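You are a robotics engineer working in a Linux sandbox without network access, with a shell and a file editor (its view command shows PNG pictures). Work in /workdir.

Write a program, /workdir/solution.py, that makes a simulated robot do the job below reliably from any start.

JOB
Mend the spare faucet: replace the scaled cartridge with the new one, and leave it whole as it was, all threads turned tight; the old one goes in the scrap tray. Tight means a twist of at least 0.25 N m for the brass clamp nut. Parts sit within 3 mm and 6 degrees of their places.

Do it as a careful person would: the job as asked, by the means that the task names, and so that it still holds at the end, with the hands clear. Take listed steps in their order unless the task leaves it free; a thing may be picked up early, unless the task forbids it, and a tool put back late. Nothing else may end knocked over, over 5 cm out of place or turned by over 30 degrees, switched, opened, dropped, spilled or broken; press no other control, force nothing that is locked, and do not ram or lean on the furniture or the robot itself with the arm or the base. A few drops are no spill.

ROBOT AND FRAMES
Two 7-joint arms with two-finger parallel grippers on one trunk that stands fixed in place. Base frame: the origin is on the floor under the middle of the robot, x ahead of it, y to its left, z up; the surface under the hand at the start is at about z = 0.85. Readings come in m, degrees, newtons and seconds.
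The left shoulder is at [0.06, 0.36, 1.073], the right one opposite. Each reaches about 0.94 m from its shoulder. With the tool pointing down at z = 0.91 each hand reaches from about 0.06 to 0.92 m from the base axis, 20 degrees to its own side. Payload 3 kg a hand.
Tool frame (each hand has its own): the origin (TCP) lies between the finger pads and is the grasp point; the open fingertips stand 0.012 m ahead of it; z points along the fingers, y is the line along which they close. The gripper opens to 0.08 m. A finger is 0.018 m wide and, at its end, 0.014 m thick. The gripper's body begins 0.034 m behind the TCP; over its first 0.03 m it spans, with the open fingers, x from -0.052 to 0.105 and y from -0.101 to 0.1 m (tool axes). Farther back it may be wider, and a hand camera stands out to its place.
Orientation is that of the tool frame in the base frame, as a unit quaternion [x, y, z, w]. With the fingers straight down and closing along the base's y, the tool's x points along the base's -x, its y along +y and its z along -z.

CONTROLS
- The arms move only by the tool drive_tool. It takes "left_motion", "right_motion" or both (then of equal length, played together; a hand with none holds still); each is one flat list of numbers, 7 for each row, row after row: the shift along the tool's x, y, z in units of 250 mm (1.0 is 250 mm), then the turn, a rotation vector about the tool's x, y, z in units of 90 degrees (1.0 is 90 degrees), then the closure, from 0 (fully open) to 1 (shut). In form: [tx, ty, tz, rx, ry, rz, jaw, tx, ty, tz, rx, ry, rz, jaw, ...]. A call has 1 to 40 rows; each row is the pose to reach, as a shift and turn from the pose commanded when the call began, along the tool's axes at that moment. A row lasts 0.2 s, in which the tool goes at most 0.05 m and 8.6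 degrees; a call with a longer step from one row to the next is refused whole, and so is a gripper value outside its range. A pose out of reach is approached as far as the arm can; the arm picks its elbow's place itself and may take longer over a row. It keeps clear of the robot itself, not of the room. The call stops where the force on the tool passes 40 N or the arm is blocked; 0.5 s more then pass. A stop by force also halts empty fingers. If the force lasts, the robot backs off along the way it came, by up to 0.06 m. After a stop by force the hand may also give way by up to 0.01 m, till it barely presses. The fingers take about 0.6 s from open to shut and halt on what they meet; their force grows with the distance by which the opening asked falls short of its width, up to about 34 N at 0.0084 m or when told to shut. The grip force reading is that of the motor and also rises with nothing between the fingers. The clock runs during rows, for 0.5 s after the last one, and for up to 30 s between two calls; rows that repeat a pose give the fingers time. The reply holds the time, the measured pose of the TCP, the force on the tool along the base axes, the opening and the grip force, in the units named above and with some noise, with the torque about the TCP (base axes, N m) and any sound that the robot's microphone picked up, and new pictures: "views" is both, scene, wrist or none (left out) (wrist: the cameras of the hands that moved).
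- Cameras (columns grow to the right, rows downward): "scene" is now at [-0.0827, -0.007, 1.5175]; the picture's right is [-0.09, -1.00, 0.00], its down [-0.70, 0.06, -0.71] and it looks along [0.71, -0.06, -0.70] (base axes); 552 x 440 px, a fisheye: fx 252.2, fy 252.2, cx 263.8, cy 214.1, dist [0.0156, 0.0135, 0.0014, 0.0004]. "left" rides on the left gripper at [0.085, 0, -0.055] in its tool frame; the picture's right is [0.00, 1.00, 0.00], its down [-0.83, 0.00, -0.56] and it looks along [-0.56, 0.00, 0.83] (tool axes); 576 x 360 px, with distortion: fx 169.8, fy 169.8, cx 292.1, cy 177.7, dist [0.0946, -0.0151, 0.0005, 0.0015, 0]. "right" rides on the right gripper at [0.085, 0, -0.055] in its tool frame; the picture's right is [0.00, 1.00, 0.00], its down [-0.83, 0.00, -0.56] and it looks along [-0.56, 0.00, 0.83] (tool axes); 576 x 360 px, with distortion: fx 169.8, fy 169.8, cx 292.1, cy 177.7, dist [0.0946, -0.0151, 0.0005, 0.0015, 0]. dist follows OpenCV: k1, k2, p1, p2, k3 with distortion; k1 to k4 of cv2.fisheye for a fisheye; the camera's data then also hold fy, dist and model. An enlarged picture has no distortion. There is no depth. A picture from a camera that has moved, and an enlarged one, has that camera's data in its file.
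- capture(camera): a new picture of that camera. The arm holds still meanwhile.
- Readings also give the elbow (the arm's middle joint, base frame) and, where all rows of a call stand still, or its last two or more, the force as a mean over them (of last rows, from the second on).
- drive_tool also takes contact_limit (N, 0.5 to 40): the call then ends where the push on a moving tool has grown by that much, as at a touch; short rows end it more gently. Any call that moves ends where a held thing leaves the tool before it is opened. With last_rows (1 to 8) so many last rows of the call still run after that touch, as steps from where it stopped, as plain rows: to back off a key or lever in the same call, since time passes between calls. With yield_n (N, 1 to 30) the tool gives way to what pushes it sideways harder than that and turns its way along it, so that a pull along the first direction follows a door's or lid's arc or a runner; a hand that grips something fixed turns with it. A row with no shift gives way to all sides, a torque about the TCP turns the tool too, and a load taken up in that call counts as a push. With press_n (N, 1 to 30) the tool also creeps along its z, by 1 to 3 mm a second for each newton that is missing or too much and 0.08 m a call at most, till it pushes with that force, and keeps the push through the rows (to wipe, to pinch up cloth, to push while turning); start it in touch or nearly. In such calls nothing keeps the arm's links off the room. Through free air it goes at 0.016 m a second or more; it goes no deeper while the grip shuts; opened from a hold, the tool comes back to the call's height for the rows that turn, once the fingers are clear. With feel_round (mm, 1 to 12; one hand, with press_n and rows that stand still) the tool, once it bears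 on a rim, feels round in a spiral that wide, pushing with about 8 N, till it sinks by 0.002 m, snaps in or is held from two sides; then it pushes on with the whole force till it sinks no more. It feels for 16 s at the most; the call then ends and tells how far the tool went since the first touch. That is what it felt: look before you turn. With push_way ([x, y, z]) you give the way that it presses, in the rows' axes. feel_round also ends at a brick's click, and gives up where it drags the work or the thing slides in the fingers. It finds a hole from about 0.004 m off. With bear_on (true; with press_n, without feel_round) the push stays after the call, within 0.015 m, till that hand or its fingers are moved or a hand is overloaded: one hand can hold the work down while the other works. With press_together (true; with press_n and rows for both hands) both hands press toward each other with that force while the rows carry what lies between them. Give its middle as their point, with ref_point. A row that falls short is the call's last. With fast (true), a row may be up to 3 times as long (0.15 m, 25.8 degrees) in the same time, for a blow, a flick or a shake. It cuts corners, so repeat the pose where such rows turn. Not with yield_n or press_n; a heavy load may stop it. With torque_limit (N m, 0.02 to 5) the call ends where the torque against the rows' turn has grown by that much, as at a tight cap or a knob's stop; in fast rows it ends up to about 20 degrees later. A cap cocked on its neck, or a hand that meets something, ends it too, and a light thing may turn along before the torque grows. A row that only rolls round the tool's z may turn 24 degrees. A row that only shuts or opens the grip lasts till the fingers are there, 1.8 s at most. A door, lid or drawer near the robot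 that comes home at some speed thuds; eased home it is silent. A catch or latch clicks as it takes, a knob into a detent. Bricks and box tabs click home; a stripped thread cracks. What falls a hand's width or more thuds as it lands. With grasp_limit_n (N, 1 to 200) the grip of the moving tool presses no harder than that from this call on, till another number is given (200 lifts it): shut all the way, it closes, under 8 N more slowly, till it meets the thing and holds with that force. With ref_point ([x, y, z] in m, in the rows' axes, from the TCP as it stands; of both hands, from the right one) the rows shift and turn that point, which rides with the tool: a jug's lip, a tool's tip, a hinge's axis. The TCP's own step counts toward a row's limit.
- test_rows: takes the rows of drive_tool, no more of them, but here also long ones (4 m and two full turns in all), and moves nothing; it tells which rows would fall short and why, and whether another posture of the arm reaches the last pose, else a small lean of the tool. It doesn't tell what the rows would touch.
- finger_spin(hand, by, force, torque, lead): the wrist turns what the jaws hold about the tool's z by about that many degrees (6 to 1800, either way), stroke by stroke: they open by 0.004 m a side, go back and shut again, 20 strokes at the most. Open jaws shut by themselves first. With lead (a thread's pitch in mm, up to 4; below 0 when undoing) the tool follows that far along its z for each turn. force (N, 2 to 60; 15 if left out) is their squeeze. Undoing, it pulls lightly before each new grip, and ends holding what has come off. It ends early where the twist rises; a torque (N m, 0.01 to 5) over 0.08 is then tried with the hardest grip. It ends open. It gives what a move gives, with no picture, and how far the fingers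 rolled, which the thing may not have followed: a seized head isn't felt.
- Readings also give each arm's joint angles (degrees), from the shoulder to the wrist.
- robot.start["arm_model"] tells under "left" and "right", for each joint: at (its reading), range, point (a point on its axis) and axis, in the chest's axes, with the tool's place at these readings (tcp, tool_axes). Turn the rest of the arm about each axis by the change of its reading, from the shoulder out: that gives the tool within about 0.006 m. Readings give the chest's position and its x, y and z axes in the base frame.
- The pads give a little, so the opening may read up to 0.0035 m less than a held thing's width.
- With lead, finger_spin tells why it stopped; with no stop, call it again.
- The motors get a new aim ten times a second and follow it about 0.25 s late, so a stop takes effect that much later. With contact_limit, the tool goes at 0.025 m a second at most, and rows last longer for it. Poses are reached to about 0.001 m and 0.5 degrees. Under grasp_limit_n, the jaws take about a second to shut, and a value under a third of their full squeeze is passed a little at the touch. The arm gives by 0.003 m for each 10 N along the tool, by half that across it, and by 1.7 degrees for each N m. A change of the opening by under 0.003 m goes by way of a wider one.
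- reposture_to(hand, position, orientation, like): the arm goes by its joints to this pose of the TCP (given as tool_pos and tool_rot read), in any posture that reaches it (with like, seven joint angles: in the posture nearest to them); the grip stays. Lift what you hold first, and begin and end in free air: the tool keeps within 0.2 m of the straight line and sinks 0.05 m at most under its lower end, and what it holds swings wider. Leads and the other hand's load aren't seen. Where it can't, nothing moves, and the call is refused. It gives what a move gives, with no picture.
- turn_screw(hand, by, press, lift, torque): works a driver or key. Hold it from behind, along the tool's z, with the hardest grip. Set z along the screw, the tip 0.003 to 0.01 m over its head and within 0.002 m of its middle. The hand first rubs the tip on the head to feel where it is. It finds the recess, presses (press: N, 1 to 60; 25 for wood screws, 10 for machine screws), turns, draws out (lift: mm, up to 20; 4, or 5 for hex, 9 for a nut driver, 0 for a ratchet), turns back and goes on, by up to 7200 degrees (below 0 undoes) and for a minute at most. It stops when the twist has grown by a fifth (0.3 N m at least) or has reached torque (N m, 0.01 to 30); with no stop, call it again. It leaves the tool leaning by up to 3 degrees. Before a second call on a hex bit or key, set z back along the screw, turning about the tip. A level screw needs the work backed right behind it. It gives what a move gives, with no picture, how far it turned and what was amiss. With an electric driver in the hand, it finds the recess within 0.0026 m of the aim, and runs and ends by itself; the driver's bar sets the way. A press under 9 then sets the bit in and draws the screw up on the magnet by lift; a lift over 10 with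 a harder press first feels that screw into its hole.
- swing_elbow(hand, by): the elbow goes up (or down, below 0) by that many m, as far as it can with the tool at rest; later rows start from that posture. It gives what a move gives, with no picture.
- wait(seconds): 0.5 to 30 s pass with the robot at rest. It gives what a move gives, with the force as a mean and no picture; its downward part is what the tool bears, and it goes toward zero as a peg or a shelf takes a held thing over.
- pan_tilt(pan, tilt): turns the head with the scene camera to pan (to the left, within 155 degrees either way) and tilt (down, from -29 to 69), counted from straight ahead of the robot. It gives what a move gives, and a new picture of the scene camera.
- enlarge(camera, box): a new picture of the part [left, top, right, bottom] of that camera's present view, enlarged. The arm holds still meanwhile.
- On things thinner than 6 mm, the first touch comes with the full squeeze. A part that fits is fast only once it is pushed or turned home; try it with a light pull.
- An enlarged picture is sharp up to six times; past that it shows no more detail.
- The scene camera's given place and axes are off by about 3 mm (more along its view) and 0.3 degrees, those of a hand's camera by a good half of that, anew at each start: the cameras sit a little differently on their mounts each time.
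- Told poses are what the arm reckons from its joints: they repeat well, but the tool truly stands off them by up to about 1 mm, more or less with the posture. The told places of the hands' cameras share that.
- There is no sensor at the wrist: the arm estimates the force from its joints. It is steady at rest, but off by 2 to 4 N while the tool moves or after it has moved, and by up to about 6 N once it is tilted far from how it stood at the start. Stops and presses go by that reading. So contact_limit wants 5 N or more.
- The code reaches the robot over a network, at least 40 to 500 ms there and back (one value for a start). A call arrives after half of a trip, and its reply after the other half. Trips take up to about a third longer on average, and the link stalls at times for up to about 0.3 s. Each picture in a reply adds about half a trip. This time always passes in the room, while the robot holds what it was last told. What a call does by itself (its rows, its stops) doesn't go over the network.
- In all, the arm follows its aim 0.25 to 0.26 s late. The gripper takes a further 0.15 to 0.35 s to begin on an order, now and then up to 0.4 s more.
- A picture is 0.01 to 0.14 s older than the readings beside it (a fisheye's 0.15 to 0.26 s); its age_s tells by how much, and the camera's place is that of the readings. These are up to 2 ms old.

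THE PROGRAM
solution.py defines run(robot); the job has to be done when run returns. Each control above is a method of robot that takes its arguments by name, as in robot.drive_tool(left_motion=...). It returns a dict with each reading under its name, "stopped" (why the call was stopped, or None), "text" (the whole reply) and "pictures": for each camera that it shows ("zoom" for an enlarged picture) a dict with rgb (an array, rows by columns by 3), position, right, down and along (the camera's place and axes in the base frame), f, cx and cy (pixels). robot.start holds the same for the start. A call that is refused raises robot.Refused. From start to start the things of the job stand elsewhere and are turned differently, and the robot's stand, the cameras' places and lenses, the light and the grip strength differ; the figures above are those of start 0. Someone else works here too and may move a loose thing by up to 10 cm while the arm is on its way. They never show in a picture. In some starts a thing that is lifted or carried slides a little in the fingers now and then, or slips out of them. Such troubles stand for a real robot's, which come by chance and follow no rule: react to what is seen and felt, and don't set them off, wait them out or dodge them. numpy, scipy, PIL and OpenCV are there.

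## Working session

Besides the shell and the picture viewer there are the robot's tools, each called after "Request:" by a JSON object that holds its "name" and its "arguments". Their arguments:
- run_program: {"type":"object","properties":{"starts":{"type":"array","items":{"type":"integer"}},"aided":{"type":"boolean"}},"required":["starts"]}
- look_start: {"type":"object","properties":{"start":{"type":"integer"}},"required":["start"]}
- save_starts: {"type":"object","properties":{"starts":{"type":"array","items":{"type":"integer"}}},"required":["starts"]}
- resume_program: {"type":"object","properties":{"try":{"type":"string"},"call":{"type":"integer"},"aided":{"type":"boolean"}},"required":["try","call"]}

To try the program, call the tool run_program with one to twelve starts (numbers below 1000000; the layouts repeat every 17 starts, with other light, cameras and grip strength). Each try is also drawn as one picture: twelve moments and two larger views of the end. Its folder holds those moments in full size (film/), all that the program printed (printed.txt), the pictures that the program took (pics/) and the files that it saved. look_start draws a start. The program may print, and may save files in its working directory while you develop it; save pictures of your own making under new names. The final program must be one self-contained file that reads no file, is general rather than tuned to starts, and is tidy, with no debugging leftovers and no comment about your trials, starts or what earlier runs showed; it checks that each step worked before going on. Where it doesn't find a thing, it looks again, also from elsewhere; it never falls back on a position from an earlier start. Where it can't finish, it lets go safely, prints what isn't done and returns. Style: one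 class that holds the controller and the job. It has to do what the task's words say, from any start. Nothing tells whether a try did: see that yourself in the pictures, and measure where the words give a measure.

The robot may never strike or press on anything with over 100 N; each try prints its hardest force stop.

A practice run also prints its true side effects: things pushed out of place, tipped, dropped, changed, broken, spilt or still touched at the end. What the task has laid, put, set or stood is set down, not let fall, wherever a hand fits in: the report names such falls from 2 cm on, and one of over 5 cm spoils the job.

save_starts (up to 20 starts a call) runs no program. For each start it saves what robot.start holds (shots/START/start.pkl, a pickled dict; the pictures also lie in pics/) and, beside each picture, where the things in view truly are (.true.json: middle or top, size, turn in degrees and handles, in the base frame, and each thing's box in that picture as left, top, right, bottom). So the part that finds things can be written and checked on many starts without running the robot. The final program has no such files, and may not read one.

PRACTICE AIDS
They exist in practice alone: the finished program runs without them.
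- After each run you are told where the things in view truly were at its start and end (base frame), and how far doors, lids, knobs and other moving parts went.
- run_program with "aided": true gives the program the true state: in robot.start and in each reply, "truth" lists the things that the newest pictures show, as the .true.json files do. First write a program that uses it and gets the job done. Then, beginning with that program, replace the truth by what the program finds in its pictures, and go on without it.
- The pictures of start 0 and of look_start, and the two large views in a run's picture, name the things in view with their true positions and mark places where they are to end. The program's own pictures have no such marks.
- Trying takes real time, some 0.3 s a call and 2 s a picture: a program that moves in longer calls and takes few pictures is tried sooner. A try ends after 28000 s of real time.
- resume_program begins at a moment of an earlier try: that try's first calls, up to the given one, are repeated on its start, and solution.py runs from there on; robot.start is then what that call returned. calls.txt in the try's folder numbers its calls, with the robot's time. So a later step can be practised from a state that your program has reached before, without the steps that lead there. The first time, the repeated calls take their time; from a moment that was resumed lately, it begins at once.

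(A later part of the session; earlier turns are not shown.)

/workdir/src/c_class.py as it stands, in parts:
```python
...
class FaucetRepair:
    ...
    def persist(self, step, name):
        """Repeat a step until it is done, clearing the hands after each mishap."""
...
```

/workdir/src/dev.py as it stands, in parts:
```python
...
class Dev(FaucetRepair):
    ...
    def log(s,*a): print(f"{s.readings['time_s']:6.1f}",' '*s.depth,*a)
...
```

```bash
cd /workdir; sed -n 1,430p src/c_class.py
```

```text
def resting_poses(name, shape, spot):
    """The ways in which a part can lie on a level surface with its middle over the spot."""
    if name == LEVER:
        lies = [turn(LEFT, angle) for angle in (0, 21, 184)] + [turn(LEFT, 6) @ turn(AHEAD, a) for a in (-90, 90)]
        rotations = [turn(UP, yaw) @ lie for lie in lies for yaw in range(0, 360, 8)]
    else:
        rotations = [np.eye(3), turn(LEFT, 180)] + [turn(UP, yaw) @ turn(LEFT, 90) for yaw in range(0, 360, 10)]
    return [(rotation, spot - rotation @ PARTS[name].middle * [1, 1, 0] - UP * (shape.points @ rotation[2]).min())
            for rotation in rotations]


def perched_poses(name, home):
    """The ways in which a part can hang askew on top of the faucet."""
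    hold = UP * PARTS[name].hold
    rotations = [turn(UP, yaw) @ turn(LEFT, tilt) for yaw in range(0, 360, 10) for tilt in (0, 10, 20, 30, 42, 55)]
    return [(rotation, home[1] + UP * height + hold - rotation @ hold)
            for rotation in rotations for height in np.arange(0, 0.05, 0.004)]


def grasps(name, pose):
    """The grips and tool poses that suit a loose part's shape, whatever stands round it."""
    usual = Grip(UP * PARTS[name].hold, PARTS[name].width, tip=UP)
    for grip, yaw in product([usual] + SPARE_GRIPS[name], heading(pose[0][:, 1]) + np.arange(0, 360, 15)):
        level = turn(UP, yaw) @ AHEAD @ pose[0]
        squeeze = unit(level * [1, 1, 0] if grip.squeeze is None else np.multiply(grip.squeeze, level @ grip.squeeze))
        across = pose[0] @ squeeze
        if squeeze @ level < 0.85 or abs(wrap(heading(across) - yaw)) > 7.5 or name == LEVER and abs(squeeze[0]) > 0.53:
            continue
        down = unit(across * across[2] - UP)
        for tilt in range(-50, 36, 5):
            yield grip, (turn(across, -tilt) @ np.c_[np.cross(across, down), across, down],
                         outward(pose, np.array(grip.point)) + UP * grip.rise)


class FaucetRepair:
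    """Controller and job. A step that goes wrong raises RuntimeError and is taken up again from what is seen."""

    def __init__(self, robot):
        self.robot = robot
        self.readings = dict(robot.start)
        self.lenses = dict(robot.start["pictures"])
        self.casts = {camera: colour_cast(picture) for camera, picture in self.lenses.items()}
        self.mounts = {hand: chain(invert(self.tool(hand)), camera_pose(self.lenses[hand])) for hand in SIDE}
        self.mount_errors = {hand: np.zeros(3) for hand in SIDE}
        chest = np.transpose(robot.start["chest axes"]), np.array(robot.start["chest position"])
        self.shoulders = {hand: outward(chest, np.array(robot.start["arm_model"][hand]["point"][0])) for hand in SIDE}
        self.aims = {hand: self.tool(hand) for hand in SIDE}
        self.openings = {hand: WIDEST for hand in SIDE}
        self.shapes = {name: build_shape(name) for name in SHAPES}
        self.mounted = []
        self.set_mounted([OLD, NUT, COVER, LEVER])
        self.places, self.last_seen, self.held = {}, {}, {}
        self.first_views = {}
        self.snapped = False
        self.room = np.zeros(GRID.shape[:2])
        self.leaflet_gap = np.ones(GRID.shape[:2])

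    # Moving

    def call(self, control, **arguments):
        reply = getattr(self.robot, control)(**arguments)
        self.readings.update(reply)
        self.snapped |= "heard: snap" in reply["text"]
        return reply

    def tool(self, hand):
        return (Rotation.from_quat(self.readings[f"{hand}_tool_rot"]).as_matrix(),
                np.array(self.readings[f"{hand}_tool_pos"], float))

    def rows(self, hand, poses):
        rows, previous = [], np.zeros(3)
        for pose in poses:
            rotation, shift = chain(invert(self.aims[hand]), pose)
            short_way = rotation_vector(rotation)
            previous = min(short_way, short_way - 360 * unit(short_way), key=lambda way: length(way - previous))
            rows += [*shift / 0.25, *previous / 90, 1 - self.openings[hand] / WIDEST]
        return {f"{hand}_motion": [float(value) for value in rows]}

    def drive(self, hand, poses, **options):
        """Play poses row by row. True if a contact or torque limit ended the move."""
        for first in range(0, len(poses), 40):
            batch = poses[first:first + 40]
            stop = self.call("drive_tool", **self.rows(hand, batch), **options)["stopped"]
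            short = length(batch[-1][1] - self.tool(hand)[1]) > 0.01 and "press_n" not in options
            self.aims[hand] = self.tool(hand) if stop or short or "press_n" in options else batch[-1]
            if hand in self.held and ("left the tool" in (stop or "") or self.readings[f"{hand}_width"] < 0.003):
                name = self.held.pop(hand).name
                self.last_seen[name] = self.tool(hand)[1]
                raise RuntimeError(f"the {name} slipped out of the fingers")
            if stop and ("asked" in stop or "feel_round" in options):
                return True
            if stop or short:
                raise RuntimeError(stop or f"the {hand} hand fell short of its aim")
        return False

    def wrist_yaw(self, hand, pose):
        """A pose's yaw, counted so that it does not wrap within the wrist's range, and its offset from mid-range."""
        middle = heading(pose[1] - self.shoulders[hand]) - 45 * SIDE[hand]
        offset = wrap(swing_and_yaw(pose[0])[1] - middle)
        return middle + offset, offset

    def line(self, hand, start, end, stride=0.04):
        """Poses along a straight move that turns the wrist the way its range allows."""
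        swings = [swing_and_yaw(pose[0])[0] for pose in (start, end)]
        yaws = [self.wrist_yaw(hand, pose)[0] for pose in (start, end)]
        turning = abs(yaws[1] - yaws[0]) + length(swings[1] - swings[0])
        count = int(max(length(end[1] - start[1]) / stride, turning / 8.3)) + 1
        steps = np.linspace([*start[1], *swings[0], yaws[0]], [*end[1], *swings[1], yaws[1]], count + 1)[1:]
        return [(turn(step[3:6], 1) @ pointing_down(step[6]), step[:3]) for step in steps]

    def move(self, hand, pose, stride=0.04, **options):
        return self.drive(hand, self.line(hand, self.aims[hand], pose, stride), **options)

    def settle(self, hand, pose):
        """Move to a pose in free air, and once more if the readings show the tool off it."""
        self.move(hand, pose, 0.015)
        if length(self.tool(hand)[1] - pose[1]) > 0.0012:
            self.drive(hand, [pose])
            self.aims[hand] = self.tool(hand)
            self.move(hand, pose)

    def roll(self, hand, degrees, rise=0.0, preload=0.0, **options):
        """Turn the downward hand anticlockwise on the spot while it rises."""
        rotation, position = self.aims[hand]
        shares = np.linspace(0, 1, int(abs(degrees) / 23) + 2)[1:]
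        poses = [(rotation @ turn(UP, -degrees * share), position + UP * (preload + rise * share)) for share in shares]
        return self.drive(hand, [(rotation, position + UP * preload)] * (preload != 0) + poses, **options)

    def wrist_play(self, hand):
        """How far the downward hand can still turn clockwise (below zero) and anticlockwise."""
        limits = np.add(self.robot.start["arm_model"][hand]["range"][6], (18, -18))
        return np.sort(SIDE[hand] * (limits - self.readings[f"{hand}_joint angles"][6]))

    def set_opening(self, hand, width):
        self.openings[hand] = min(width, WIDEST)
        self.drive(hand, [self.aims[hand]])

    def travel(self, hand, pose):
        """Go to a pose, as low as is safe over whatever stands in between, with the other arm out of the way."""
        other = OTHER[hand]
        if length(pose[1] - REST[hand]) > 0.02 and length(self.aims[other][1] - REST[other]) > 0.02:
            self.rest(other)
        steps = [self.aims[hand]] + self.line(hand, self.aims[hand], pose, 0.03)
        lifts = np.pad([self.lift_needed(hand, step) for step in steps], 1)
        route = steps[:1] + [raised(step, lifts[i:i + 3].max()) for i, step in enumerate(steps)] + [pose]
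        self.drive(hand, [row for start, end in zip(route, route[1:]) for row in self.line(hand, start, end)])

    def rest(self, hand):
        self.travel(hand, (pointing_down(-45 * SIDE[hand]), np.array(REST[hand])))

    def back_off(self, hand):
        self.move(hand, withdrawn(self.aims[hand], STANDOFF), 0.018)

    def straighten(self, hand):
        """Bring an empty arm that a leaning grip has left twisted back into its first posture."""
        if abs(self.readings[f"{hand}_joint angles"][4]) > 35 and hand not in self.held:
            self.rest(hand)
            self.call("reposture_to", hand=hand, position=self.readings[f"{hand}_tool_pos"],
                      orientation=self.readings[f"{hand}_tool_rot"], like=self.robot.start[f"{hand}_joint angles"])
            self.aims[hand] = self.tool(hand)

    # Planning

    def set_mounted(self, names):
        self.mounted = names
        self.shapes[BODY] = build_shape(BODY, *names)

    def home(self, name):
        return raised(self.places[BODY], PARTS[name].home)

    def wrist(self, hand, pose):
        """Where the wrist lies on the tool's axis, and the offset from there to the end of the forearm."""
        centre = withdrawn(pose, 0.207)[1]
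        return centre, 0.088 * unit(np.cross(pose[0][:, 2], np.cross(self.shoulders[hand] - centre, pose[0][:, 2])))

    def reaches(self, hand, pose):
        span = self.shoulders[hand] - sum(self.wrist(hand, pose))
        pointing_away = pose[0][:, 2] @ unit((pose[1] - self.shoulders[hand]) * [1, 1, 0])
        return 0.27 < length(span) < 0.7 and abs(self.wrist_yaw(hand, pose)[1]) < 148 and pointing_away < 0.5

    def hand_points(self, hand, pose, opening=None, loaded=True):
        """Points on the gripper and on what it holds."""
        finger = FINGER + LEFT * (opening or max(self.openings[hand], self.readings[f"{hand}_width"])) / 2
        points = [finger, finger * [1, -1, 1], HAND]
        if loaded and hand in self.held:
            points.append(outward(self.held[hand].pose, self.shapes[self.held[hand].name].points[::3]))
        return outward(pose, np.vstack(points))

    def clearance(self, hand, pose, opening=None, ignore=None):
        """Least distance of the hand, its load and its wrist from the things whose places are known."""
        points = self.hand_points(hand, pose, opening)
        centre, offset = self.wrist(hand, pose)
        joints = np.array([centre + turn(pose[0][:, 2], angle) @ offset for angle in (-40, 0, 40)]
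                          + [centre, withdrawn(pose, 0.14)[1]])
        radii = np.r_[np.zeros(len(points)), np.full(len(joints), 0.06)]
        points = np.vstack([points, joints])
        gaps = [distance_to(self.shapes[name], place, points) for name, place in self.places.items() if name != ignore]
        gaps.append(on_grid(self.leaflet_gap, points) + 0.25 * (points[:, 2] - COUNTER) + (points[:, 2] > 1.18))
        return (np.min(gaps, axis=0) - radii).min()

    def lift_needed(self, hand, pose):
        """How far over a pose the hand and its load pass clear of everything on the counter."""
        least = max(COUNTER + HEADROOM - self.hand_points(hand, pose)[:, 2].min(), 0)
        lift = max(COUNTER + 0.3 - pose[1][2], 0)
        while lift > least and (gap := self.clearance(hand, raised(pose, lift)) - 0.018) > 0.002:
            lift = max(lift - gap, least)
        return lift

    def lowest_fit(self, hand, pose, opening, floor):
        """By how much a pose has to be raised for the gripper to clear a surface."""
        heights = self.hand_points(hand, pose, opening, loaded=False)[:, 2]
        return max(0, floor + 0.002 - heights.min(), floor + 0.005 - heights[2 * len(FINGER):].min())

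    def clutter(self, hand, pose, opening):
        """How deep the gripper dips to the height of plates and the like where the counter is not bare."""
        points = self.hand_points(hand, pose, opening, loaded=False)
        dips = np.maximum(COUNTER + 0.026 - points[:, 2], 0) * (on_grid(self.room, points) == 0)
        return dips[2 * len(FINGER):].max() + 0.05 * dips.max()

    def plan_grasp(self, name, hands):
        """How to take a loose part so that it can be stood upright soonest; None if no hand gets at it."""
        shape, pose = self.shapes[name], self.places[name]
        floor = outward(pose, shape.points)[:, 2].min()
        plans = []
        for hand, (grip, tool), spare in product(hands, grasps(name, pose), (0.02, 0.01)):
            if not (self.reaches(hand, tool) and self.reaches(hand, raised(tool, 0.1))):
                continue
            opening = grip.width + spare
            lift = self.lowest_fit(hand, tool, opening, floor)
            tool = raised(tool, lift)
            if lift > 0.008 or distance_to(shape, pose, outward(tool, HAND)).min() < 0.004:
                continue
            tip = (UP if grip.tip is None or name == OLD else pose[0] @ grip.tip) @ tool[0]
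            upending = np.degrees(np.arctan2(-tip[0], -tip[2]))
            cost = (grip.cost + max(upending - 35, -55 - upending, 0) / 2 + abs(upending) / 2
                    + 0.3 * lean(-tool[0][:, 2]) + 40 * hands.index(hand) + 5 * (spare < 0.02)
                    + 0.02 * abs(self.wrist_yaw(hand, tool)[1]) + 3000 * self.clutter(hand, tool, opening)
                    + 8 * (name == LEVER) * length(tool[0][:, 1] - pose[0][:, 1]) ** 0.5)
            plans.append(Record(cost=cost, hand=hand, tool=tool, opening=opening, width=grip.width))
        best = None
        for plan in sorted(plans, key=lambda plan: plan.cost):
            if best and plan.cost > best.cost:
                break
            gap = min(self.clearance(plan.hand, withdrawn(plan.tool, back), plan.opening, name)
                      for back in (0, STANDOFF / 2, STANDOFF))
            plan.cost += 1000 * max(0.012 - gap, 0)
            if gap > 0.001 and (best is None or plan.cost < best.cost):
                best = plan
        return best

    def carrying(self, hand, yaw, slant=0):
        """Tool orientation near a yaw at which the held part stands upright, or short of that by the slant."""
        axis = pointing_down(yaw) @ self.held[hand].pose[0][:, 2]
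        return righting(axis, slant) @ pointing_down(yaw)

    def standing(self, hand, rotation, spot):
        """Tool pose at which the held part touches a level surface with its axis over the spot."""
        held = self.held[hand]
        pose = chain((rotation, np.zeros(3)), held.pose)
        lowest = outward(pose, self.shapes[held.name].points)[:, 2].min()
        return rotation, spot - outward(pose, UP * PARTS[held.name].hold) * [1, 1, 0] - UP * lowest

    def plan_set_down(self, hand, spots, slants, on_counter=True):
        """The first of the slants and spots, with a yaw, at which the held part can be let go; else None."""
        opening = self.readings[f"{hand}_width"] + 0.022
        present = self.wrist_yaw(hand, self.aims[hand])[0]
        yaws = sorted(range(-240, 241, 20), key=lambda yaw: abs(yaw - present))[:18]
        for slant in slants:
            trial = self.standing(hand, self.carrying(hand, 0, slant), np.zeros(3))
            if self.lowest_fit(hand, trial, opening, -0.0015) > 0:
                continue
            for margin, spot, yaw in product((0.016, 0.006), spots, yaws):
                tool = self.standing(hand, self.carrying(hand, yaw, slant), spot)
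                if not (self.reaches(hand, tool) and self.reaches(hand, raised(tool, 0.15))):
                    continue
                points = self.hand_points(hand, tool, opening)
                if on_counter and on_grid(self.room, points[points[:, 2] < COUNTER + 0.026]).min() < margin / 2:
                    continue
                if all(self.clearance(hand, way, opening) > margin
                       for way in (tool, raised(tool, 0.04), raised(tool, 0.08), withdrawn(tool, STANDOFF))):
                    return spot, yaw, slant
        return None

    def free_spots(self, hands, goal, wanted):
        """Spots of bare counter that the hands reach; first those near the goal that have the room wanted."""
        room = self.room.copy()
        for name in set(self.places) & set(PARTS):
            room = np.minimum(room, distance_to(self.shapes[name], self.places[name], GRID + UP * 0.02) - 0.015)
        usable = ((room > 0.026) & (GRID[..., 0] < self.places[BODY][1][0]))[::3, ::3]
        spots, room = GRID[::3, ::3][usable], room[::3, ::3][usable]
        order = np.argsort(length(spots - goal) - 6 * np.minimum(room, wanted))
        return [spot for spot in spots[order] if all(0.36 < length((spot - self.shoulders[hand])[:2]) < 0.73
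                                                     for hand in hands)][:150]

    def viewpoints(self, hand, target):
        """Clear tool poses from which the hand's camera sees a point, the closest first."""
        around = target + 0.025 * circle(6)
        present = swing_and_yaw(self.aims[hand][0])[1]
        for (distance, tilt), step in product(((0.175, 0), (0.22, 0), (0.3, 0), (0.28, 20)), range(1, 13)):
            rotation = pointing_down(present + 30 * (step // 2) * (-1) ** step, tilt)
            eye = target - distance * rotation @ self.mounts[hand][0][:, 2]
            tool = rotation, eye - rotation @ self.mounts[hand][1]
            faucet = self.places[BODY]
            if (self.reaches(hand, tool) and self.clearance(hand, tool, WIDEST) > 0.02
                    and exposed(self.shapes[BODY], inward(faucet, around), inward(faucet, eye)).mean() > 0.6):
                yield tool

    # Seeing

    def look(self, camera, target, half):
        """An enlarged view that takes in half (m) to each side of a point."""
        lens = self.lenses[camera]
        seen = inward(chain(self.tool(camera), self.mounts[camera]) if camera in SIDE else camera_pose(lens), target)
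        angles = np.arctan2(seen[:2], seen[2]) + np.arctan(half / length(seen)) * np.array([[-1], [1]])
        corners = (lens["cx"], lens["cy"]) + lens["f"] * np.tan(angles.clip(-1.2, 1.2))
        box = corners.clip(0, lens["rgb"].shape[1::-1]).astype(int).ravel().tolist()
        picture = self.call("enlarge", camera=camera, box=box)["pictures"]["zoom"]
        if camera not in SIDE:
            return make_view(picture, camera_pose(picture)[1], self.casts[camera])
        tool = chain(camera_pose(picture), invert(self.mounts[camera]))
        edge = self.readings[f"{camera}_width"] / 2
        blocks = [((0, side * (edge + y), z), size) for side in (-1, 1)
                  for y, z, size in ((0.007, 0, (0.011, 0.009, 0.013)), (0.018, -0.024, (0.013, 0.012, 0.012)))]
        gripper = Record(drums=[], bars=[((np.eye(3), np.array(middle)), np.array(size))
                                         for middle, size in blocks + [((0, 0, -0.07), (0.021, 0.1, 0.036))]])
        view = make_view(picture, camera_pose(picture)[1] + tool[0] @ self.mount_errors[camera], self.casts[camera],
                         [(gripper, tool)])
        view.tool = tool
        return view

    def overview(self, lookout):
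        """The counter as the head and, from above, the left hand see it."""
        self.openings["left"] = WIDEST
        self.travel("left", (pointing_down(0, -15), np.array(lookout)))
        middle = np.array([0.57, (lookout[1] + LOOKOUTS[0][1]) / 2, COUNTER])
        way = unit(middle - self.lenses["scene"]["position"])
        self.lenses.update(self.call("pan_tilt", pan=round(heading(way)), tilt=round(lean(way) - 90))["pictures"])
        views = [self.look("scene", middle, 0.44), self.look("left", [lookout[0] + 0.03, lookout[1], COUNTER], 0.34)]
        self.first_views.setdefault(lookout, views)
        return views

    def find_faucet(self):
        """Locate the faucet on its stand, and map the bare counter and the leaflet round it."""
        for lookout in LOOKOUTS:
            head, above = self.overview(lookout)
            for middle, yaw in dark_slabs(head):
                tool = pointing_down(0), middle + [-0.06, 0, 0.28]
                if not self.reaches("left", tool):
                    continue
                self.travel("left", tool)
                view = self.look("left", middle + UP * 0.09, 0.12)
                turns = [turn(UP, yaw + flip + step) for flip in (0, 180) for step in (-6, -3, 0, 3, 6)]
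                offset = np.multiply(SHAPES[BODY]["bars"][0][0], [0.001, 0.001, 0])
                mark, pose = search([view], self.shapes[BODY], [(way, middle - way @ offset) for way in turns],
                                    0.04, (0.01, 0.01, 0.003, 0, 0, 5), pitch=0.003)
                if mark > CONVINCING - 0.1:
                    self.places[BODY] = pose[0], np.r_[pose[1][:2], COUNTER]
                    self.room = room_within(bare_counter(head) & bare_counter(above))
                    leaflet = paper_beyond(head, pose[1][0] + 0.05)
                    self.leaflet_gap = cv2.distanceTransform((~leaflet).astype(np.uint8), cv2.DIST_L2, 5).clip(0, 250)
                    self.leaflet_gap = self.leaflet_gap * CELL - room_within(leaflet)
                    return
        raise RuntimeError("the faucet is not to be seen")

    def find_tray(self, hands=tuple(SIDE)):
        """Locate the scrap tray from above, searching the counter for it if it is not where it was."""
        sightings = (red_tray(view, 0.02) for lookout in LOOKOUTS for view in self.overview(lookout))
        for guesses in ([self.places.pop(TRAY, None)], sightings):
            for _, middle in filter(None, guesses):
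                for hand in hands:
                    way = unit((middle - self.shoulders[hand]) * [1, 1, 0])
                    tool = pointing_down(heading(way)), middle - 0.05 * way + UP * 0.2
                    if not self.reaches(hand, tool):
                        continue
                    self.openings[hand] = WIDEST
                    self.travel(hand, tool)
                    pose = red_tray(self.look(hand, middle, 0.15), 0.024)
                    if pose:
                        self.places[TRAY] = pose
                        return
        raise RuntimeError("the scrap tray is not to be seen")

    def calibrate(self):
        """Find how far the left camera sits off its told place, from views all round the whole faucet."""
        top = self.home(LEVER)[1] + UP * 0.02
        spout = heading(self.places[BODY][0][:, 0])
        self.travel("left", (pointing_down(spout), top + UP * STANDOFF))
        views = [self.look("left", top, 0.042)]
        for end in (0, 1):
            self.roll("left", self.wrist_play("left")[end] + (20, -20)[end])
            views.append(self.look("left", top, 0.042))
        self.face(spout)
        self.move("left", (pointing_down(spout), top + UP * 0.005), 0.02)
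        views.append(self.look("left", top - UP * 0.01, 0.042))
        self.back_off("left")
        for radius in (0.014, 0.002):
            poses = [raised(self.places[BODY], height) for height in (-0.004, 0, 0.004)]
            fits = [search([view], self.shapes[BODY], poses, radius, (0.005, 0.005, 0.005, 0, 0, 4)) for view in views]
            rows, gaps = [], []
            for view, (_, pose) in zip(views, fits):
                ray = unit(top - view.eye)
                trust = np.eye(3) - 0.7 * np.outer(ray, ray)
                rows.append(trust @ np.c_[AHEAD, LEFT, -view.tool[0]])
                gaps.append(trust @ (pose[1] - self.places[BODY][1]))
            rows, gaps = np.vstack(rows), np.concatenate(gaps)
            change = np.linalg.lstsq(rows, gaps, rcond=None)[0]
            self.places[BODY] = fits[0][1][0], self.places[BODY][1] + np.r_[change[:2], 0]
            self.mount_errors["left"] += change[2:]
            for view in views:
                view.eye = view.eye + view.tool[0] @ change[2:]
        if min(mark for mark, _ in fits) < CONVINCING or abs(rows @ change - gaps).max() > 0.001:
            self.mount_errors["left"][:] = 0
            raise RuntimeError("the views of the faucet do not agree")

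    def face(self, yaw):
        """Roll the left hand on the spot to a yaw."""
        aim = self.aims["left"]
        self.roll("left", self.wrist_yaw("left", (pointing_down(yaw), aim[1]))[0] - self.wrist_yaw("left", aim)[0])

    def fit_faucet(self, views, shape):
        return search(views, shape, [self.places[BODY]], 0.012, (0.005, 0.005, 0, 0, 0, 4), tries=3)

    def inspect(self, name):
        """Look at the top of the faucet from two sides: the named part's pose if it sits straight on it, else None."""
        below = [other for other in self.mounted if other != name]
        beneath, shape = build_shape(BODY, *below), self.shapes[name]
        for _ in range(2):
            spout = heading(self.places[BODY][0][:, 0])
            target = self.home(name)[1] + UP * PARTS[name].hold
```

```bash
cd /workdir; sed -n 431,860p src/c_class.py; cat src/dev.py; cat tools/mk.sh
```

```text
            self.openings["left"] = WIDEST
            self.travel("left", (pointing_down(spout), target + UP * (STANDOFF + 0.01)))
            views = [self.look("left", target, 0.045)]
            self.face(spout - 100 * np.sign(self.wrist_yaw("left", self.aims["left"])[1]))
            views.append(self.look("left", target, 0.045))
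            self.face(spout)
            whole, faucet = max(self.fit_faucet(views, beneath), self.fit_faucet(views, build_shape(BODY, *below, name)),
                                key=itemgetter(0))
            if whole > CONVINCING:
                self.places[BODY] = faucet
            for view in views:
                view.screens.append((beneath, self.places[BODY]))
            home = self.home(name)
            poses = [(turn(UP, yaw) @ home[0], home[1] + UP * height) for height in np.arange(0, 0.036, 0.0025)
                     for yaw in (range(-30, 31, 6) if name == LEVER else [0])]
            mark, pose = search(views, shape, poses, 0.006, (0.003, 0.003, 0.003, 5, 5, 5 * (name == LEVER)))
            if mark < CONVINCING + 0.1:
                askew = search(views, shape, perched_poses(name, home), 0.015, ANY_WAY, pitch=0.003, tries=12)
                mark, pose = askew if askew[0] > mark + 0.05 else (mark, pose)
            if max(whole, mark) > CONVINCING:
                straight = mark > CONVINCING and lean(pose[0][:, 2]) < 8 and length((pose[1] - home[1])[:2]) < 0.004
                straight = straight and (name != LEVER or pose[0][:, 0] @ home[0][:, 0] > 0.8)
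                self.set_mounted(below + [name] if straight else below)
                if mark > CONVINCING and not straight:
                    self.places[name] = pose
                return pose if straight else None
            self.find_faucet()
        raise RuntimeError("the top of the faucet does not look as it should")

    def in_hand(self, hand):
        """Measure how the held part sits between the fingers. False if the picture does not tell."""
        held = self.held[hand]
        view = self.look(hand, outward(chain(self.tool(hand), held.pose), UP * PARTS[held.name].hold), 0.042)
        rotation, position = chain(view.tool, held.pose)
        across, middle = view.tool[0][:, 1], view.tool[1]
        for tips, radius in (((0,), 0.005), (range(-40, 41, 8), 0.016)):
            poses = [(turn(across, tip) @ rotation, middle + turn(across, tip) @ (position - middle) + across * aside)
                     for tip in tips for aside in (-0.003, 0, 0.003)]
            mark, pose = search([view], self.shapes[held.name], poses, radius,
                                (0.004, 0.004, 0.002, 1, 1 + 7 * (held.name == LEVER), 8), view.tool[0][:, [0, 2, 1]])
            if mark > CONVINCING + 0.1:
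                break
        if mark > CONVINCING:
            held.pose = chain(invert(view.tool), pose)
        return mark > CONVINCING

    def confirm(self, hand, name):
        """Check from where the hand is that a loose part lies at its known place, and correct that place."""
        known = self.places.pop(name)
        self.last_seen[name] = outward(known, PARTS[name].middle)
        view = self.look(hand, self.last_seen[name], 0.048)
        view.screens += [(self.shapes[other], place) for other, place in self.places.items()]
        poses = [(turn(UP, yaw) @ known[0], known[1]) for yaw in (-6, 0, 6)]
        mark, pose = search([view], self.shapes[name], poses, 0.014,
                            (0.005, 0.005, 0.003 * (hand == "right"), 1, 1, 6))
        if mark > CONVINCING:
            self.places[name] = pose
        return mark > CONVINCING

    def examine(self, name, spot):
        """Look closely round a spot for a part that may lie any way up. True if two views show it."""
        spot = np.r_[spot[:2], COUNTER + 0.002]
        off_stand = distance_to(self.shapes[BODY], self.places[BODY], spot + UP * 0.01)
        spots = [spot + UP * 0.023] * bool(off_stand < 0.03) + [spot]
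        target, shape = spots[0] + UP * 0.015, self.shapes[name]
        for hand in SIDE:
            views, found = [], []
            for tool in self.viewpoints(hand, target):
                if any(tool[0][:, 1] @ view.tool[0][:, 1] > 0.6 for view in views):
                    continue
                self.openings[hand] = WIDEST
                self.travel(hand, tool)
                view = self.look(hand, target, 0.07)
                view.screens += [(self.shapes[other], place) for other, place in self.places.items()]
                views.append(view)
                for fresh in (False, True):
                    if fresh:
                        poses = [pose for level in spots for pose in resting_poses(name, shape, level)]
                        found.append(search([view], shape, poses, 0.042, ANY_WAY, pitch=0.003, tries=12))
                    for _, guess in found[-1:] * (len(views) > 1):
                        mark, pose = search(views[-2:], shape, [raised(guess, z) for z in (-0.004, 0, 0.004)],
                                            0.006, ANY_WAY, tries=4)
                        if mark > CONVINCING - 0.08 * (hand == "right"):
                            self.places[name] = pose
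                            return True
                if len(views) == 2 + (max(mark for mark, _ in found) > CONVINCING):
                    break
            if views:
                break
        return False

    def suspects(self, name, lookout):
        """Spots where the part's colour shows, or where the counter has changed since it was first seen."""
        evidence = 0
        for view, first in zip(self.overview(lookout), self.first_views[lookout]):
            now, shown = seen_from_above(view, view.tones, 0.018)
            change = now - seen_from_above(first, first.tones, 0.018)[0]
            signs = np.clip(length((change - np.median(change[shown], axis=0)) * [1, 2]) / 0.15 - 0.5, 0, 1)
            if PARTS[name].colour != PLAIN:
                signs = 0.3 * signs + 2 * seen_from_above(view, view.colours == PARTS[name].colour, 0.018)[0]
            for other in set(self.places) & set(PARTS):
                shown &= distance_to(self.shapes[other], self.places[other], GRID + UP * 0.018) > 0.022
            for height in np.arange(0.1, 0.18, 0.01):
                ray = unit(self.places[BODY][1] + UP * height - view.eye)
                shown &= length(np.cross(GRID + UP * 0.018 - view.eye, ray)) > 0.03
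            evidence = evidence + cv2.GaussianBlur((signs * shown).astype(np.float32), (0, 0), 3.5)
        return peaks(evidence * (self.leaflet_gap > -0.02), 0.15, 0.05, 4)

    def find(self, name):
        """Find a loose part, wherever on the counter it has got to."""
        for lookout in LOOKOUTS:
            if any(self.examine(name, spot) for spot in self.suspects(name, lookout)):
                return
            if name in self.last_seen and self.examine(name, self.last_seen.pop(name)):
                return
        raise LookupError(f"the {name} is nowhere to be seen")

    # Handling

    def grip(self, hand, name, pose, width):
        """Close on a part at a pose and check by the opening that it is what is held."""
        opening = self.openings[hand]
        self.set_opening(hand, 0)
        if not -0.004 < self.readings[f"{hand}_width"] - width < 0.003:
            self.set_opening(hand, opening)
            raise RuntimeError(f"the fingers did not close on the {name}")
        self.held[hand] = Record(name=name, width=width, pose=chain(invert(self.tool(hand)), pose))

    def release(self, hand):
        """Open the fingers a little; gives the pose in which the part was left."""
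        pose = chain(self.tool(hand), self.held.pop(hand).pose)
        self.set_opening(hand, self.readings[f"{hand}_width"] + 0.018)
        return pose

    def approach(self, hand, tool):
        """Bring the open fingers round a part, ready to stop at a touch."""
        self.settle(hand, withdrawn(tool, 0.04))
        if self.move(hand, tool, 0.004, contact_limit=8) and length(self.tool(hand)[1] - tool[1]) > 0.003:
            raise RuntimeError("the fingers met something on their way in")

    def pick(self, name, hands):
        """Take a loose part up with the first of the hands that suits; gives that hand."""
        if name not in self.places:
            self.find(name)
        plan, planned = self.plan_grasp(name, hands), self.places[name]
        if plan is None:
            del self.places[name]
            raise RuntimeError(f"no hand can get at the {name}")
        hand, tool = plan.hand, plan.tool
        self.openings[hand] = plan.opening
        self.travel(hand, withdrawn(tool, STANDOFF))
        if not self.confirm(hand, name):
            raise RuntimeError(f"the {name} is no longer where it was")
        pose = self.places.pop(name)
        change = chain(pose, invert(planned))
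        position = np.r_[outward(change, tool[1])[:2], tool[1][2]]
        self.approach(hand, (turn(UP, heading(change[0][:, 0])) @ tool[0], position))
        self.grip(hand, name, pose, plan.width)
        self.move(hand, raised(self.aims[hand], 0.03), 0.01)
        self.in_hand(hand)
        return hand

    def lower(self, hand, spot, yaw, slant):
        """Set the held part on a spot by touch, let go, and check that it stayed there."""
        name = self.held[hand].name
        self.travel(hand, raised(self.standing(hand, self.carrying(hand, yaw, slant), spot), HEADROOM))
        self.in_hand(hand)
        tool = self.standing(hand, self.carrying(hand, yaw, slant), spot)
        if self.move(hand, raised(tool, 0.014), 0.005, contact_limit=10):
            self.room = np.minimum(self.room, length(GRID - spot) - 0.03).clip(0)
            raise RuntimeError(f"something is in the way of the {name}")
        if not self.move(hand, raised(tool, -0.012), 0.002, contact_limit=5):
            raise RuntimeError(f"the {name} did not touch down")
        self.places[name] = self.release(hand)
        self.back_off(hand)
        self.confirm(hand, name)
        self.straighten(hand)

    def set_down(self, hand, next_hand="left"):
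        """Put the held part on bare counter within reach of the next hand, as near upright as the grip allows."""
        held = self.held[hand]
        slants = (0, 8, 16, 100) if held.name in (OLD, NEW) else (0, 10, 20, 30, 38, 44, 90, 100, 110, 180)
        spots = self.free_spots({hand, next_hand}, self.places[BODY if next_hand == "left" else TRAY][1],
                                0.045 if lean(-held.pose[0][:, 2]) < 20 else 0.08)
        plan = self.plan_set_down(hand, spots, slants)
        if plan is None:
            raise RuntimeError(f"there is no room to set the {held.name} down")
        self.lower(hand, *plan)

    def fetch(self, name):
        """Get a part into the left hand, gripped from above: off the faucet, or by way of the counter if need be."""
        seated = None if name in self.places else self.inspect(name)
        if seated:
            return self.pull_off(name, seated)
        for _ in range(5):
            hand = self.pick(name, ["left", "right"])
            held = self.held[hand]
            if hand == "left" and held.width == PARTS[name].width and lean(-held.pose[0][:, 2]) < 15:
                return
            self.set_down(hand)
        raise RuntimeError(f"the {name} cannot be brought upright")

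    def pull_off(self, name, seated):
        """Grip the part on top of the faucet and draw it off, undoing its thread if it has one."""
        part = PARTS[name]
        yaw = heading((seated if name == LEVER else self.places[BODY])[0][:, 0])
        self.openings["left"] = part.width + 0.02
        self.approach("left", (pointing_down(yaw), outward(seated, UP * part.hold)))
        if name == NUT:
            self.unscrew(seated)
        else:
            self.grip("left", name, seated, part.width)
            if self.move("left", raised(self.aims["left"], 0.012), 0.003, contact_limit=14):
                self.release("left")
                raise RuntimeError(f"the {name} does not come off")
        self.set_mounted(self.mounted[:-1])
        self.move("left", (self.aims["left"][0], self.home(NEW)[1] + UP * (0.085 + part.hold)), 0.012)
        self.in_hand("left")

    def regrip_nut(self, height, end):
        """With open fingers, roll to one end of the wrist's range and grip the nut at a height over its seat."""
        nut = raised(self.home(NUT), height)
        self.roll("left", self.wrist_play("left")[end])
        self.settle("left", (pointing_down(swing_and_yaw(self.aims["left"][0])[1]), nut[1] + UP * PARTS[NUT].hold))
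        self.grip("left", NUT, nut, PARTS[NUT].width)

    def unscrew(self, seated):
        """Undo the nut stroke by stroke under a light pull; ends holding it just clear of its thread."""
        height = max(seated[1][2] - self.home(NUT)[1][2], 0)
        for _ in range(8):
            self.regrip_nut(height, 0)
            stroke = self.wrist_play("left")[1]
            rise = THREAD_PITCH * stroke / 360
            self.roll("left", stroke, rise, preload=0.0012)
            height += rise * (height < THREAD_LENGTH)
            if height > THREAD_LENGTH and not self.move("left", raised(self.aims["left"], 0.012), 0.002,
                                                        contact_limit=8):
                return
            self.release("left")
        raise RuntimeError("the clamp nut does not come off its thread")

    def insert(self, name):
        """Lower the held part onto the faucet and push it home; the nut is left on the mouth of its thread."""
        rest = THREAD_LENGTH * (name == NUT)
        for _ in range(3):
            spout = heading(self.places[BODY][0][:, 0])
            yaw = spout + 180 * (name == LEVER and self.held["left"].pose[0][0, 0] > 0)
            top = self.home(name)[1] + UP * PARTS[name].entry
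            self.travel("left", self.standing("left", self.carrying("left", yaw), top + UP * 0.05))
            mark, faucet = self.fit_faucet([self.look("left", top - UP * 0.008, 0.042)], self.shapes[BODY])
            if mark < CONVINCING:
                raise RuntimeError("the faucet is no longer where it was")
            self.places[BODY] = faucet
            if not self.in_hand("left"):
                raise RuntimeError(f"the {name} is not seen between the fingers")
            held = self.held["left"].pose
            rotation = self.carrying("left", yaw)
            if name == LEVER:
                rotation = turn(UP, heading(faucet[0][:, 0]) - heading(rotation @ held[0][:, 0])) @ rotation
            tool = rotation, self.home(name)[1] + UP * rest - rotation @ held[1]
            self.settle("left", raised(tool, PARTS[name].entry - rest + 0.008))
            self.snapped = False
            self.move("left", raised(tool, -0.003), 0.002, contact_limit=6)
            if self.tool("left")[1][2] > tool[1][2] + 0.007:
                self.drive("left", [self.aims["left"]], press_n=10, feel_round=3)
            if self.tool("left")[1][2] < tool[1][2] + 0.007:
                if name != NUT:
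                    self.push(tool[1][2])
                if name in (NEW, NUT) or self.snapped:
                    self.release("left")
                    self.set_mounted(self.mounted + [name])
                    return
            self.move("left", raised(self.aims["left"], 0.05), 0.012)
        raise RuntimeError(f"the {name} does not go on")

    def push(self, level):
        """Press the held part down to just beyond a height of the tool, then ease off."""
        self.move("left", raised(self.aims["left"], level - 0.004 - self.aims["left"][1][2]), 0.0015, contact_limit=14)
        self.move("left", raised(self.aims["left"], self.tool("left")[1][2] - self.aims["left"][1][2]))

    def tighten(self, slack):
        """Turn the held nut on in short steps; gives the greatest twist that both the torque and the arm's give show."""
        twists = []
        while len(twists) < 8 and max(twists, default=0) < 2 * TIGHT:
            self.roll("left", -4)
            give = heading((self.tool("left")[0] @ self.aims["left"][0].T)[:, 0])
            twists.append(min(self.readings["left_ft_torque"][2] - slack, give / WRIST_GIVE))
        return max(twists)

    def screw_down(self):
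        """Run the nut down its thread stroke by stroke until it seats and takes more than the twist asked for."""
        height = THREAD_LENGTH
        for _ in range(10):
            slack = self.readings["left_ft_torque"][2]
            self.regrip_nut(height, 1)
            stroke = self.wrist_play("left")[0] + 30
            sink, before = min(-THREAD_PITCH * stroke / 360, height), self.wrist_play("left")[1]
            seated = self.roll("left", stroke, -sink, preload=-0.001, torque_limit=0.3)
            height = max(height - THREAD_PITCH * (self.wrist_play("left")[1] - before) / 360, 0)
            twist = self.tighten(slack) if seated and height < THREAD_PITCH else 0
            self.release("left")
            if twist > 1.4 * TIGHT:
                print(f"The clamp nut took a twist of {twist:.2f} N m.")
                return
        raise RuntimeError("the clamp nut does not get tight")

    def in_tray(self, name):
        if name not in self.places:
            self.find(name)
        middle = inward(self.places[TRAY], outward(self.places[name], PARTS[name].middle))
        return (abs(middle) < (0.07, 0.05, 0.04)).all()

    def plan_tray(self, hand):
        spots = outward(self.places[TRAY], np.array(list(product((0, -0.02, 0.02), (0, -0.01, 0.01), [0.004]))))
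        return self.plan_set_down(hand, spots, (0, 100), on_counter=False)

    def free_hands(self):
        """After trouble: get clear of the work and put down whatever is still held."""
        for hand in SIDE:
            if self.aims[hand][1][2] < COUNTER + 0.2:
                self.move(hand, withdrawn(self.aims[hand], STANDOFF), 0.012)
            if hand in self.held:
                self.set_down(hand)
            self.straighten(hand)

    # The job: each step gives True once the pictures show that it is done.

    def survey(self, name):
        """Find the faucet, the tray and the spare, and stand the spare up while the counter is still clear."""
        if not self.mount_errors["left"].any():
            self.find_faucet()
            self.calibrate()
        if TRAY not in self.places:
            self.find_tray()
        if name not in self.places:
            self.find(name)
        if lean(self.places[name][0][:, 2]) < 15:
            return True
        self.set_down(self.pick(name, ["left", "right"]))
        return False

    def take_off(self, name):
        self.fetch(name)
        self.set_down("left")
        if name not in self.places:
            self.find(name)
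        return True

    def scrap(self, name):
        """Set the part down in the tray, passing it over the counter to the hand that reaches there."""
        if TRAY not in self.places:
            self.find_tray()
        hands = sorted(SIDE, key=lambda side: length(self.shoulders[side] - self.places[TRAY][1]))
        hand, seated = "left", None if name in self.places else self.inspect(name)
        if seated:
            self.pull_off(name, seated)
        elif self.in_tray(name) and not self.plan_grasp(name, hands):
            return True
        else:
            hand = self.pick(name, hands)
        plan = self.plan_tray(hand)
        if plan is None:
            self.set_down(hand, OTHER[hand])
            return False
        self.lower(hand, *plan)
        self.find_tray([hand, OTHER[hand]])
        return self.in_tray(name)

    def is_home(self, name):
        pose = self.inspect(name)
        if pose is None:
            return False
        rotation, shift = chain(invert(self.home(name)), pose)
        return length(shift) < 0.002 and length(rotation_vector(rotation) * [1, 1, name == LEVER]) < 4

    def put_on(self, name):
        self.fetch(name)
        self.insert(name)
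        if name == NUT:
            self.screw_down()
        self.back_off("left")
        return self.is_home(name)

    def persist(self, step, name):
        """Repeat a step until it is done, clearing the hands after each mishap."""
        for _ in range(8):
            try:
                if step(name):
                    return
            except RuntimeError as trouble:
                print(f"{trouble}; taking the step up again")
                self.recover()
        raise RuntimeError("too many attempts")

    def recover(self):
        for _ in range(3):
            try:
                return self.free_hands()
            except RuntimeError as trouble:
                print(trouble)
        raise RuntimeError("the hands cannot be freed")

    def run(self):
        steps = [("find", self.survey, NEW)]
        steps += [("take off", self.take_off, name) for name in (LEVER, COVER, NUT)]
        steps += [("scrap", self.scrap, OLD)]
        steps += [("fit", self.put_on, name) for name in (NEW, NUT, COVER, LEVER)]
        try:
            while steps:
                self.persist(*steps[0][1:])
                steps.pop(0)
        except Exception as trouble:
            print(f"Stopped: {trouble}. Not done: " + ", ".join(f"{verb} the {name}" for verb, _, name in steps))
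        try:
            self.recover()
            for hand in SIDE:
                self.rest(hand)
        except (RuntimeError, self.robot.Refused) as trouble:
            print(f"The hands are not clear: {trouble}")
        if not steps:
            print("The faucet is mended.")


def run(robot):
    FaucetRepair(robot).run()


# ---- development wrapper (logging only) ----
import contextlib, traceback, pickle, time, sys
np.set_printoptions(precision=1, suppress=True, linewidth=200)
TN={LEVER:'faucet lever',COVER:'chrome cover',NUT:'brass clamp nut',OLD:'scaled cartridge',NEW:'cartridge',BODY:'faucet body'}
def fp(p):
    return f'{p[1]*1e3} lean {lean(p[0][:,2]):.1f}@{heading(p[0][:,2]):.0f} x@{heading(p[0][:,0]):.1f}'
def fa(a):
    if isinstance(a,tuple) and len(a)==2 and getattr(a[0],'shape',0)==(3,3): return fp(a)
    if isinstance(a,(tuple,list)): return '('+', '.join(fa(x) for x in a[:4])+')'
    if isinstance(a,np.ndarray): return str(a*1e3)
    if isinstance(a,Record): return ' '.join(f'{k}={fa(v)}' for k,v in vars(a).items())
    if isinstance(a,float): return f'{a:.4g}'
    return str(a)
class Dev(FaucetRepair):
    def __init__(s,robot):
        s.depth=0; s.truth={}; s.views=[]; s.fits=[]; s.n=0; s.touched=set()
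        super().__init__(robot)
    def log(s,*a): print(f"{s.readings['time_s']:6.1f}",' '*s.depth,*a)
    def call(s,control,**k):
        s.touched|={TN[h.name] for h in s.held.values()}
        o=super().call(control,**k); s.n+=1
        for t in o.get('truth') or []:
            p=s.truth.get(t['name']); s.truth[t['name']]=t
            if p and 'centre' in t and length(np.subtract(p['centre'],t['centre']))>.004 and t['name'] not in s.touched: s.log('MOVED',t['name'],p['centre'],p['tilt'],'->',t['centre'],t['tilt'])
            if t['name'] not in [TN[h.name] for h in s.held.values()]: s.touched.discard(t['name'])
        s.touched|={TN[h.name] for h in s.held.values()}
        h='right' if 'right_motion' in k or k.get('hand')=='right' else 'left'
        if control not in('enlarge','pan_tilt','wait','test_rows'):
            sw,yw=swing_and_yaw(s.tool(h)[0])
            s.log('.',s.n,control[:5],h[0],len(k.get(h+'_motion',[]))//7,{a:b for a,b in k.items() if 'motion' not in a} or '',s.tool(h)[1]*1e3,f'y{yw:.1f} t{length(sw):.1f}','F',o[h+'_contact_force'],'Tz',o[h+'_ft_torque'][2],'w',o[h+'_width'],o[h+'_gripper_force'],'j',[round(j) for j in o[h+'_joint angles']],(o['stopped'] or '')[:110],*[l for l in o['text'].split('\n') if 'heard' in l or 'short' in l])
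        if control=='enlarge': s.pic=o['pictures']['zoom']
        return o
    def look(s,camera,target,half):
        v=super().look(camera,target,half); v.id=len(s.views)
        s.views.append(dict(pic=s.pic,eye=v.eye,cast=s.casts[camera],cam=camera,tool=getattr(v,'tool',None),screens=v.screens,truth=dict(s.truth),by=sys._getframe(1).f_code.co_name,t=s.readings['time_s']))
        return v
    def tr(s,name):
        t=s.truth.get(TN.get(name))
        return f"  TRUE {np.array(t['centre'])*1e3} tilt {t['tilt']} yaw {t['yaw']} z {t['foot_top_z']}" if t else ''
def traced(name):
    inner=getattr(FaucetRepair,name)
    def f(s,*a,**k):
        quiet=name in('tighten','suspects','plan_grasp','plan_set_down','is_home','in_hand','confirm','release','grip')
        if not quiet: s.log('>',name,*[fa(x) for x in a])
        s.depth+=1; t0=time.process_time()
        try: r=inner(s,*a,**k)
        finally: s.depth-=1
        part=[x for x in a if isinstance(x,str) and x in TN]
        extra=fp((s.held[a[0]].pose[0]*[[-1],[1],[-1]],s.held[a[0]].pose[1])) if name=='in_hand' else s.mount_errors['left']*1e3 if name=='calibrate' else ''
        s.log('<',name,*part,fa(r) if r is not None else '',extra,f'cpu {time.process_time()-t0:.1f}',s.tr(part[0]) if part else '')
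        return r
    setattr(Dev,name,f)
for _n in 'survey take_off scrap put_on find_faucet find_tray calibrate inspect in_hand confirm examine suspects find pick lower set_down pull_off unscrew insert screw_down tighten plan_grasp plan_set_down free_hands is_home hand_over'.split():
    if hasattr(FaucetRepair,_n): traced(_n)
_search=search
def search(views,shape,poses,radius,*a,**k):
    r=_search(views,shape,poses,radius,*a,**k)
    DEV.fits.append(dict(views=[v.id for v in views],eyes=[v.eye for v in views],shape=shape,pose=r[1],mark=r[0],args=(poses,radius,a,k)))
    DEV.log(f'fit#{len(DEV.fits)-1} v{[v.id for v in views]} {r[0]:.2f}',fp(r[1]))
    return r
def job(x): x.run()
def run(robot):
    global DEV
    DEV=x=Dev(robot)
    with open('log.txt','w') as f, contextlib.redirect_stdout(f):
        try: job(x)
        except Exception: print('CRASH',traceback.format_exc())
    pickle.dump(dict(views=x.views,fits=x.fits,room=x.room,leaflet=x.leaflet_gap,places=x.places),open('rec.pkl','wb'))
    print('\n'.join(l[:110] for l in open('log.txt').read().split('\n') if l and not l[:6].strip().replace('.','').isdigit())[-500:])
#!/bin/bash
# mk.sh final | mk.sh [exp.py]
cd /workdir
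if [ "$1" = final ]; then cat src/a_head.py src/b_vision.py src/c_class.py > solution.py; else cat src/a_head.py src/b_vision.py src/c_class.py src/dev.py $1 > solution.py; fi
python3 -c "import solution" && python3 -m pyflakes solution.py 2>/dev/null | head; rm -rf __pycache__
```

```bash
cd /workdir; python3 - <<'E'
s=open('src/dev.py').read()
s=s.replace("    def tr(s,name):","""    def persist(s,*a):
        try: return super().persist(*a)
        except Exception:
            for l in traceback.format_exc().split('\\n')[-12:]: s.log('TB',l)
            raise
    def tr(s,name):""")
open('src/dev.py','w').write(s)
E
tools/mk.sh; cp -r src /tmp/src_017
```

```text
(no output)
```

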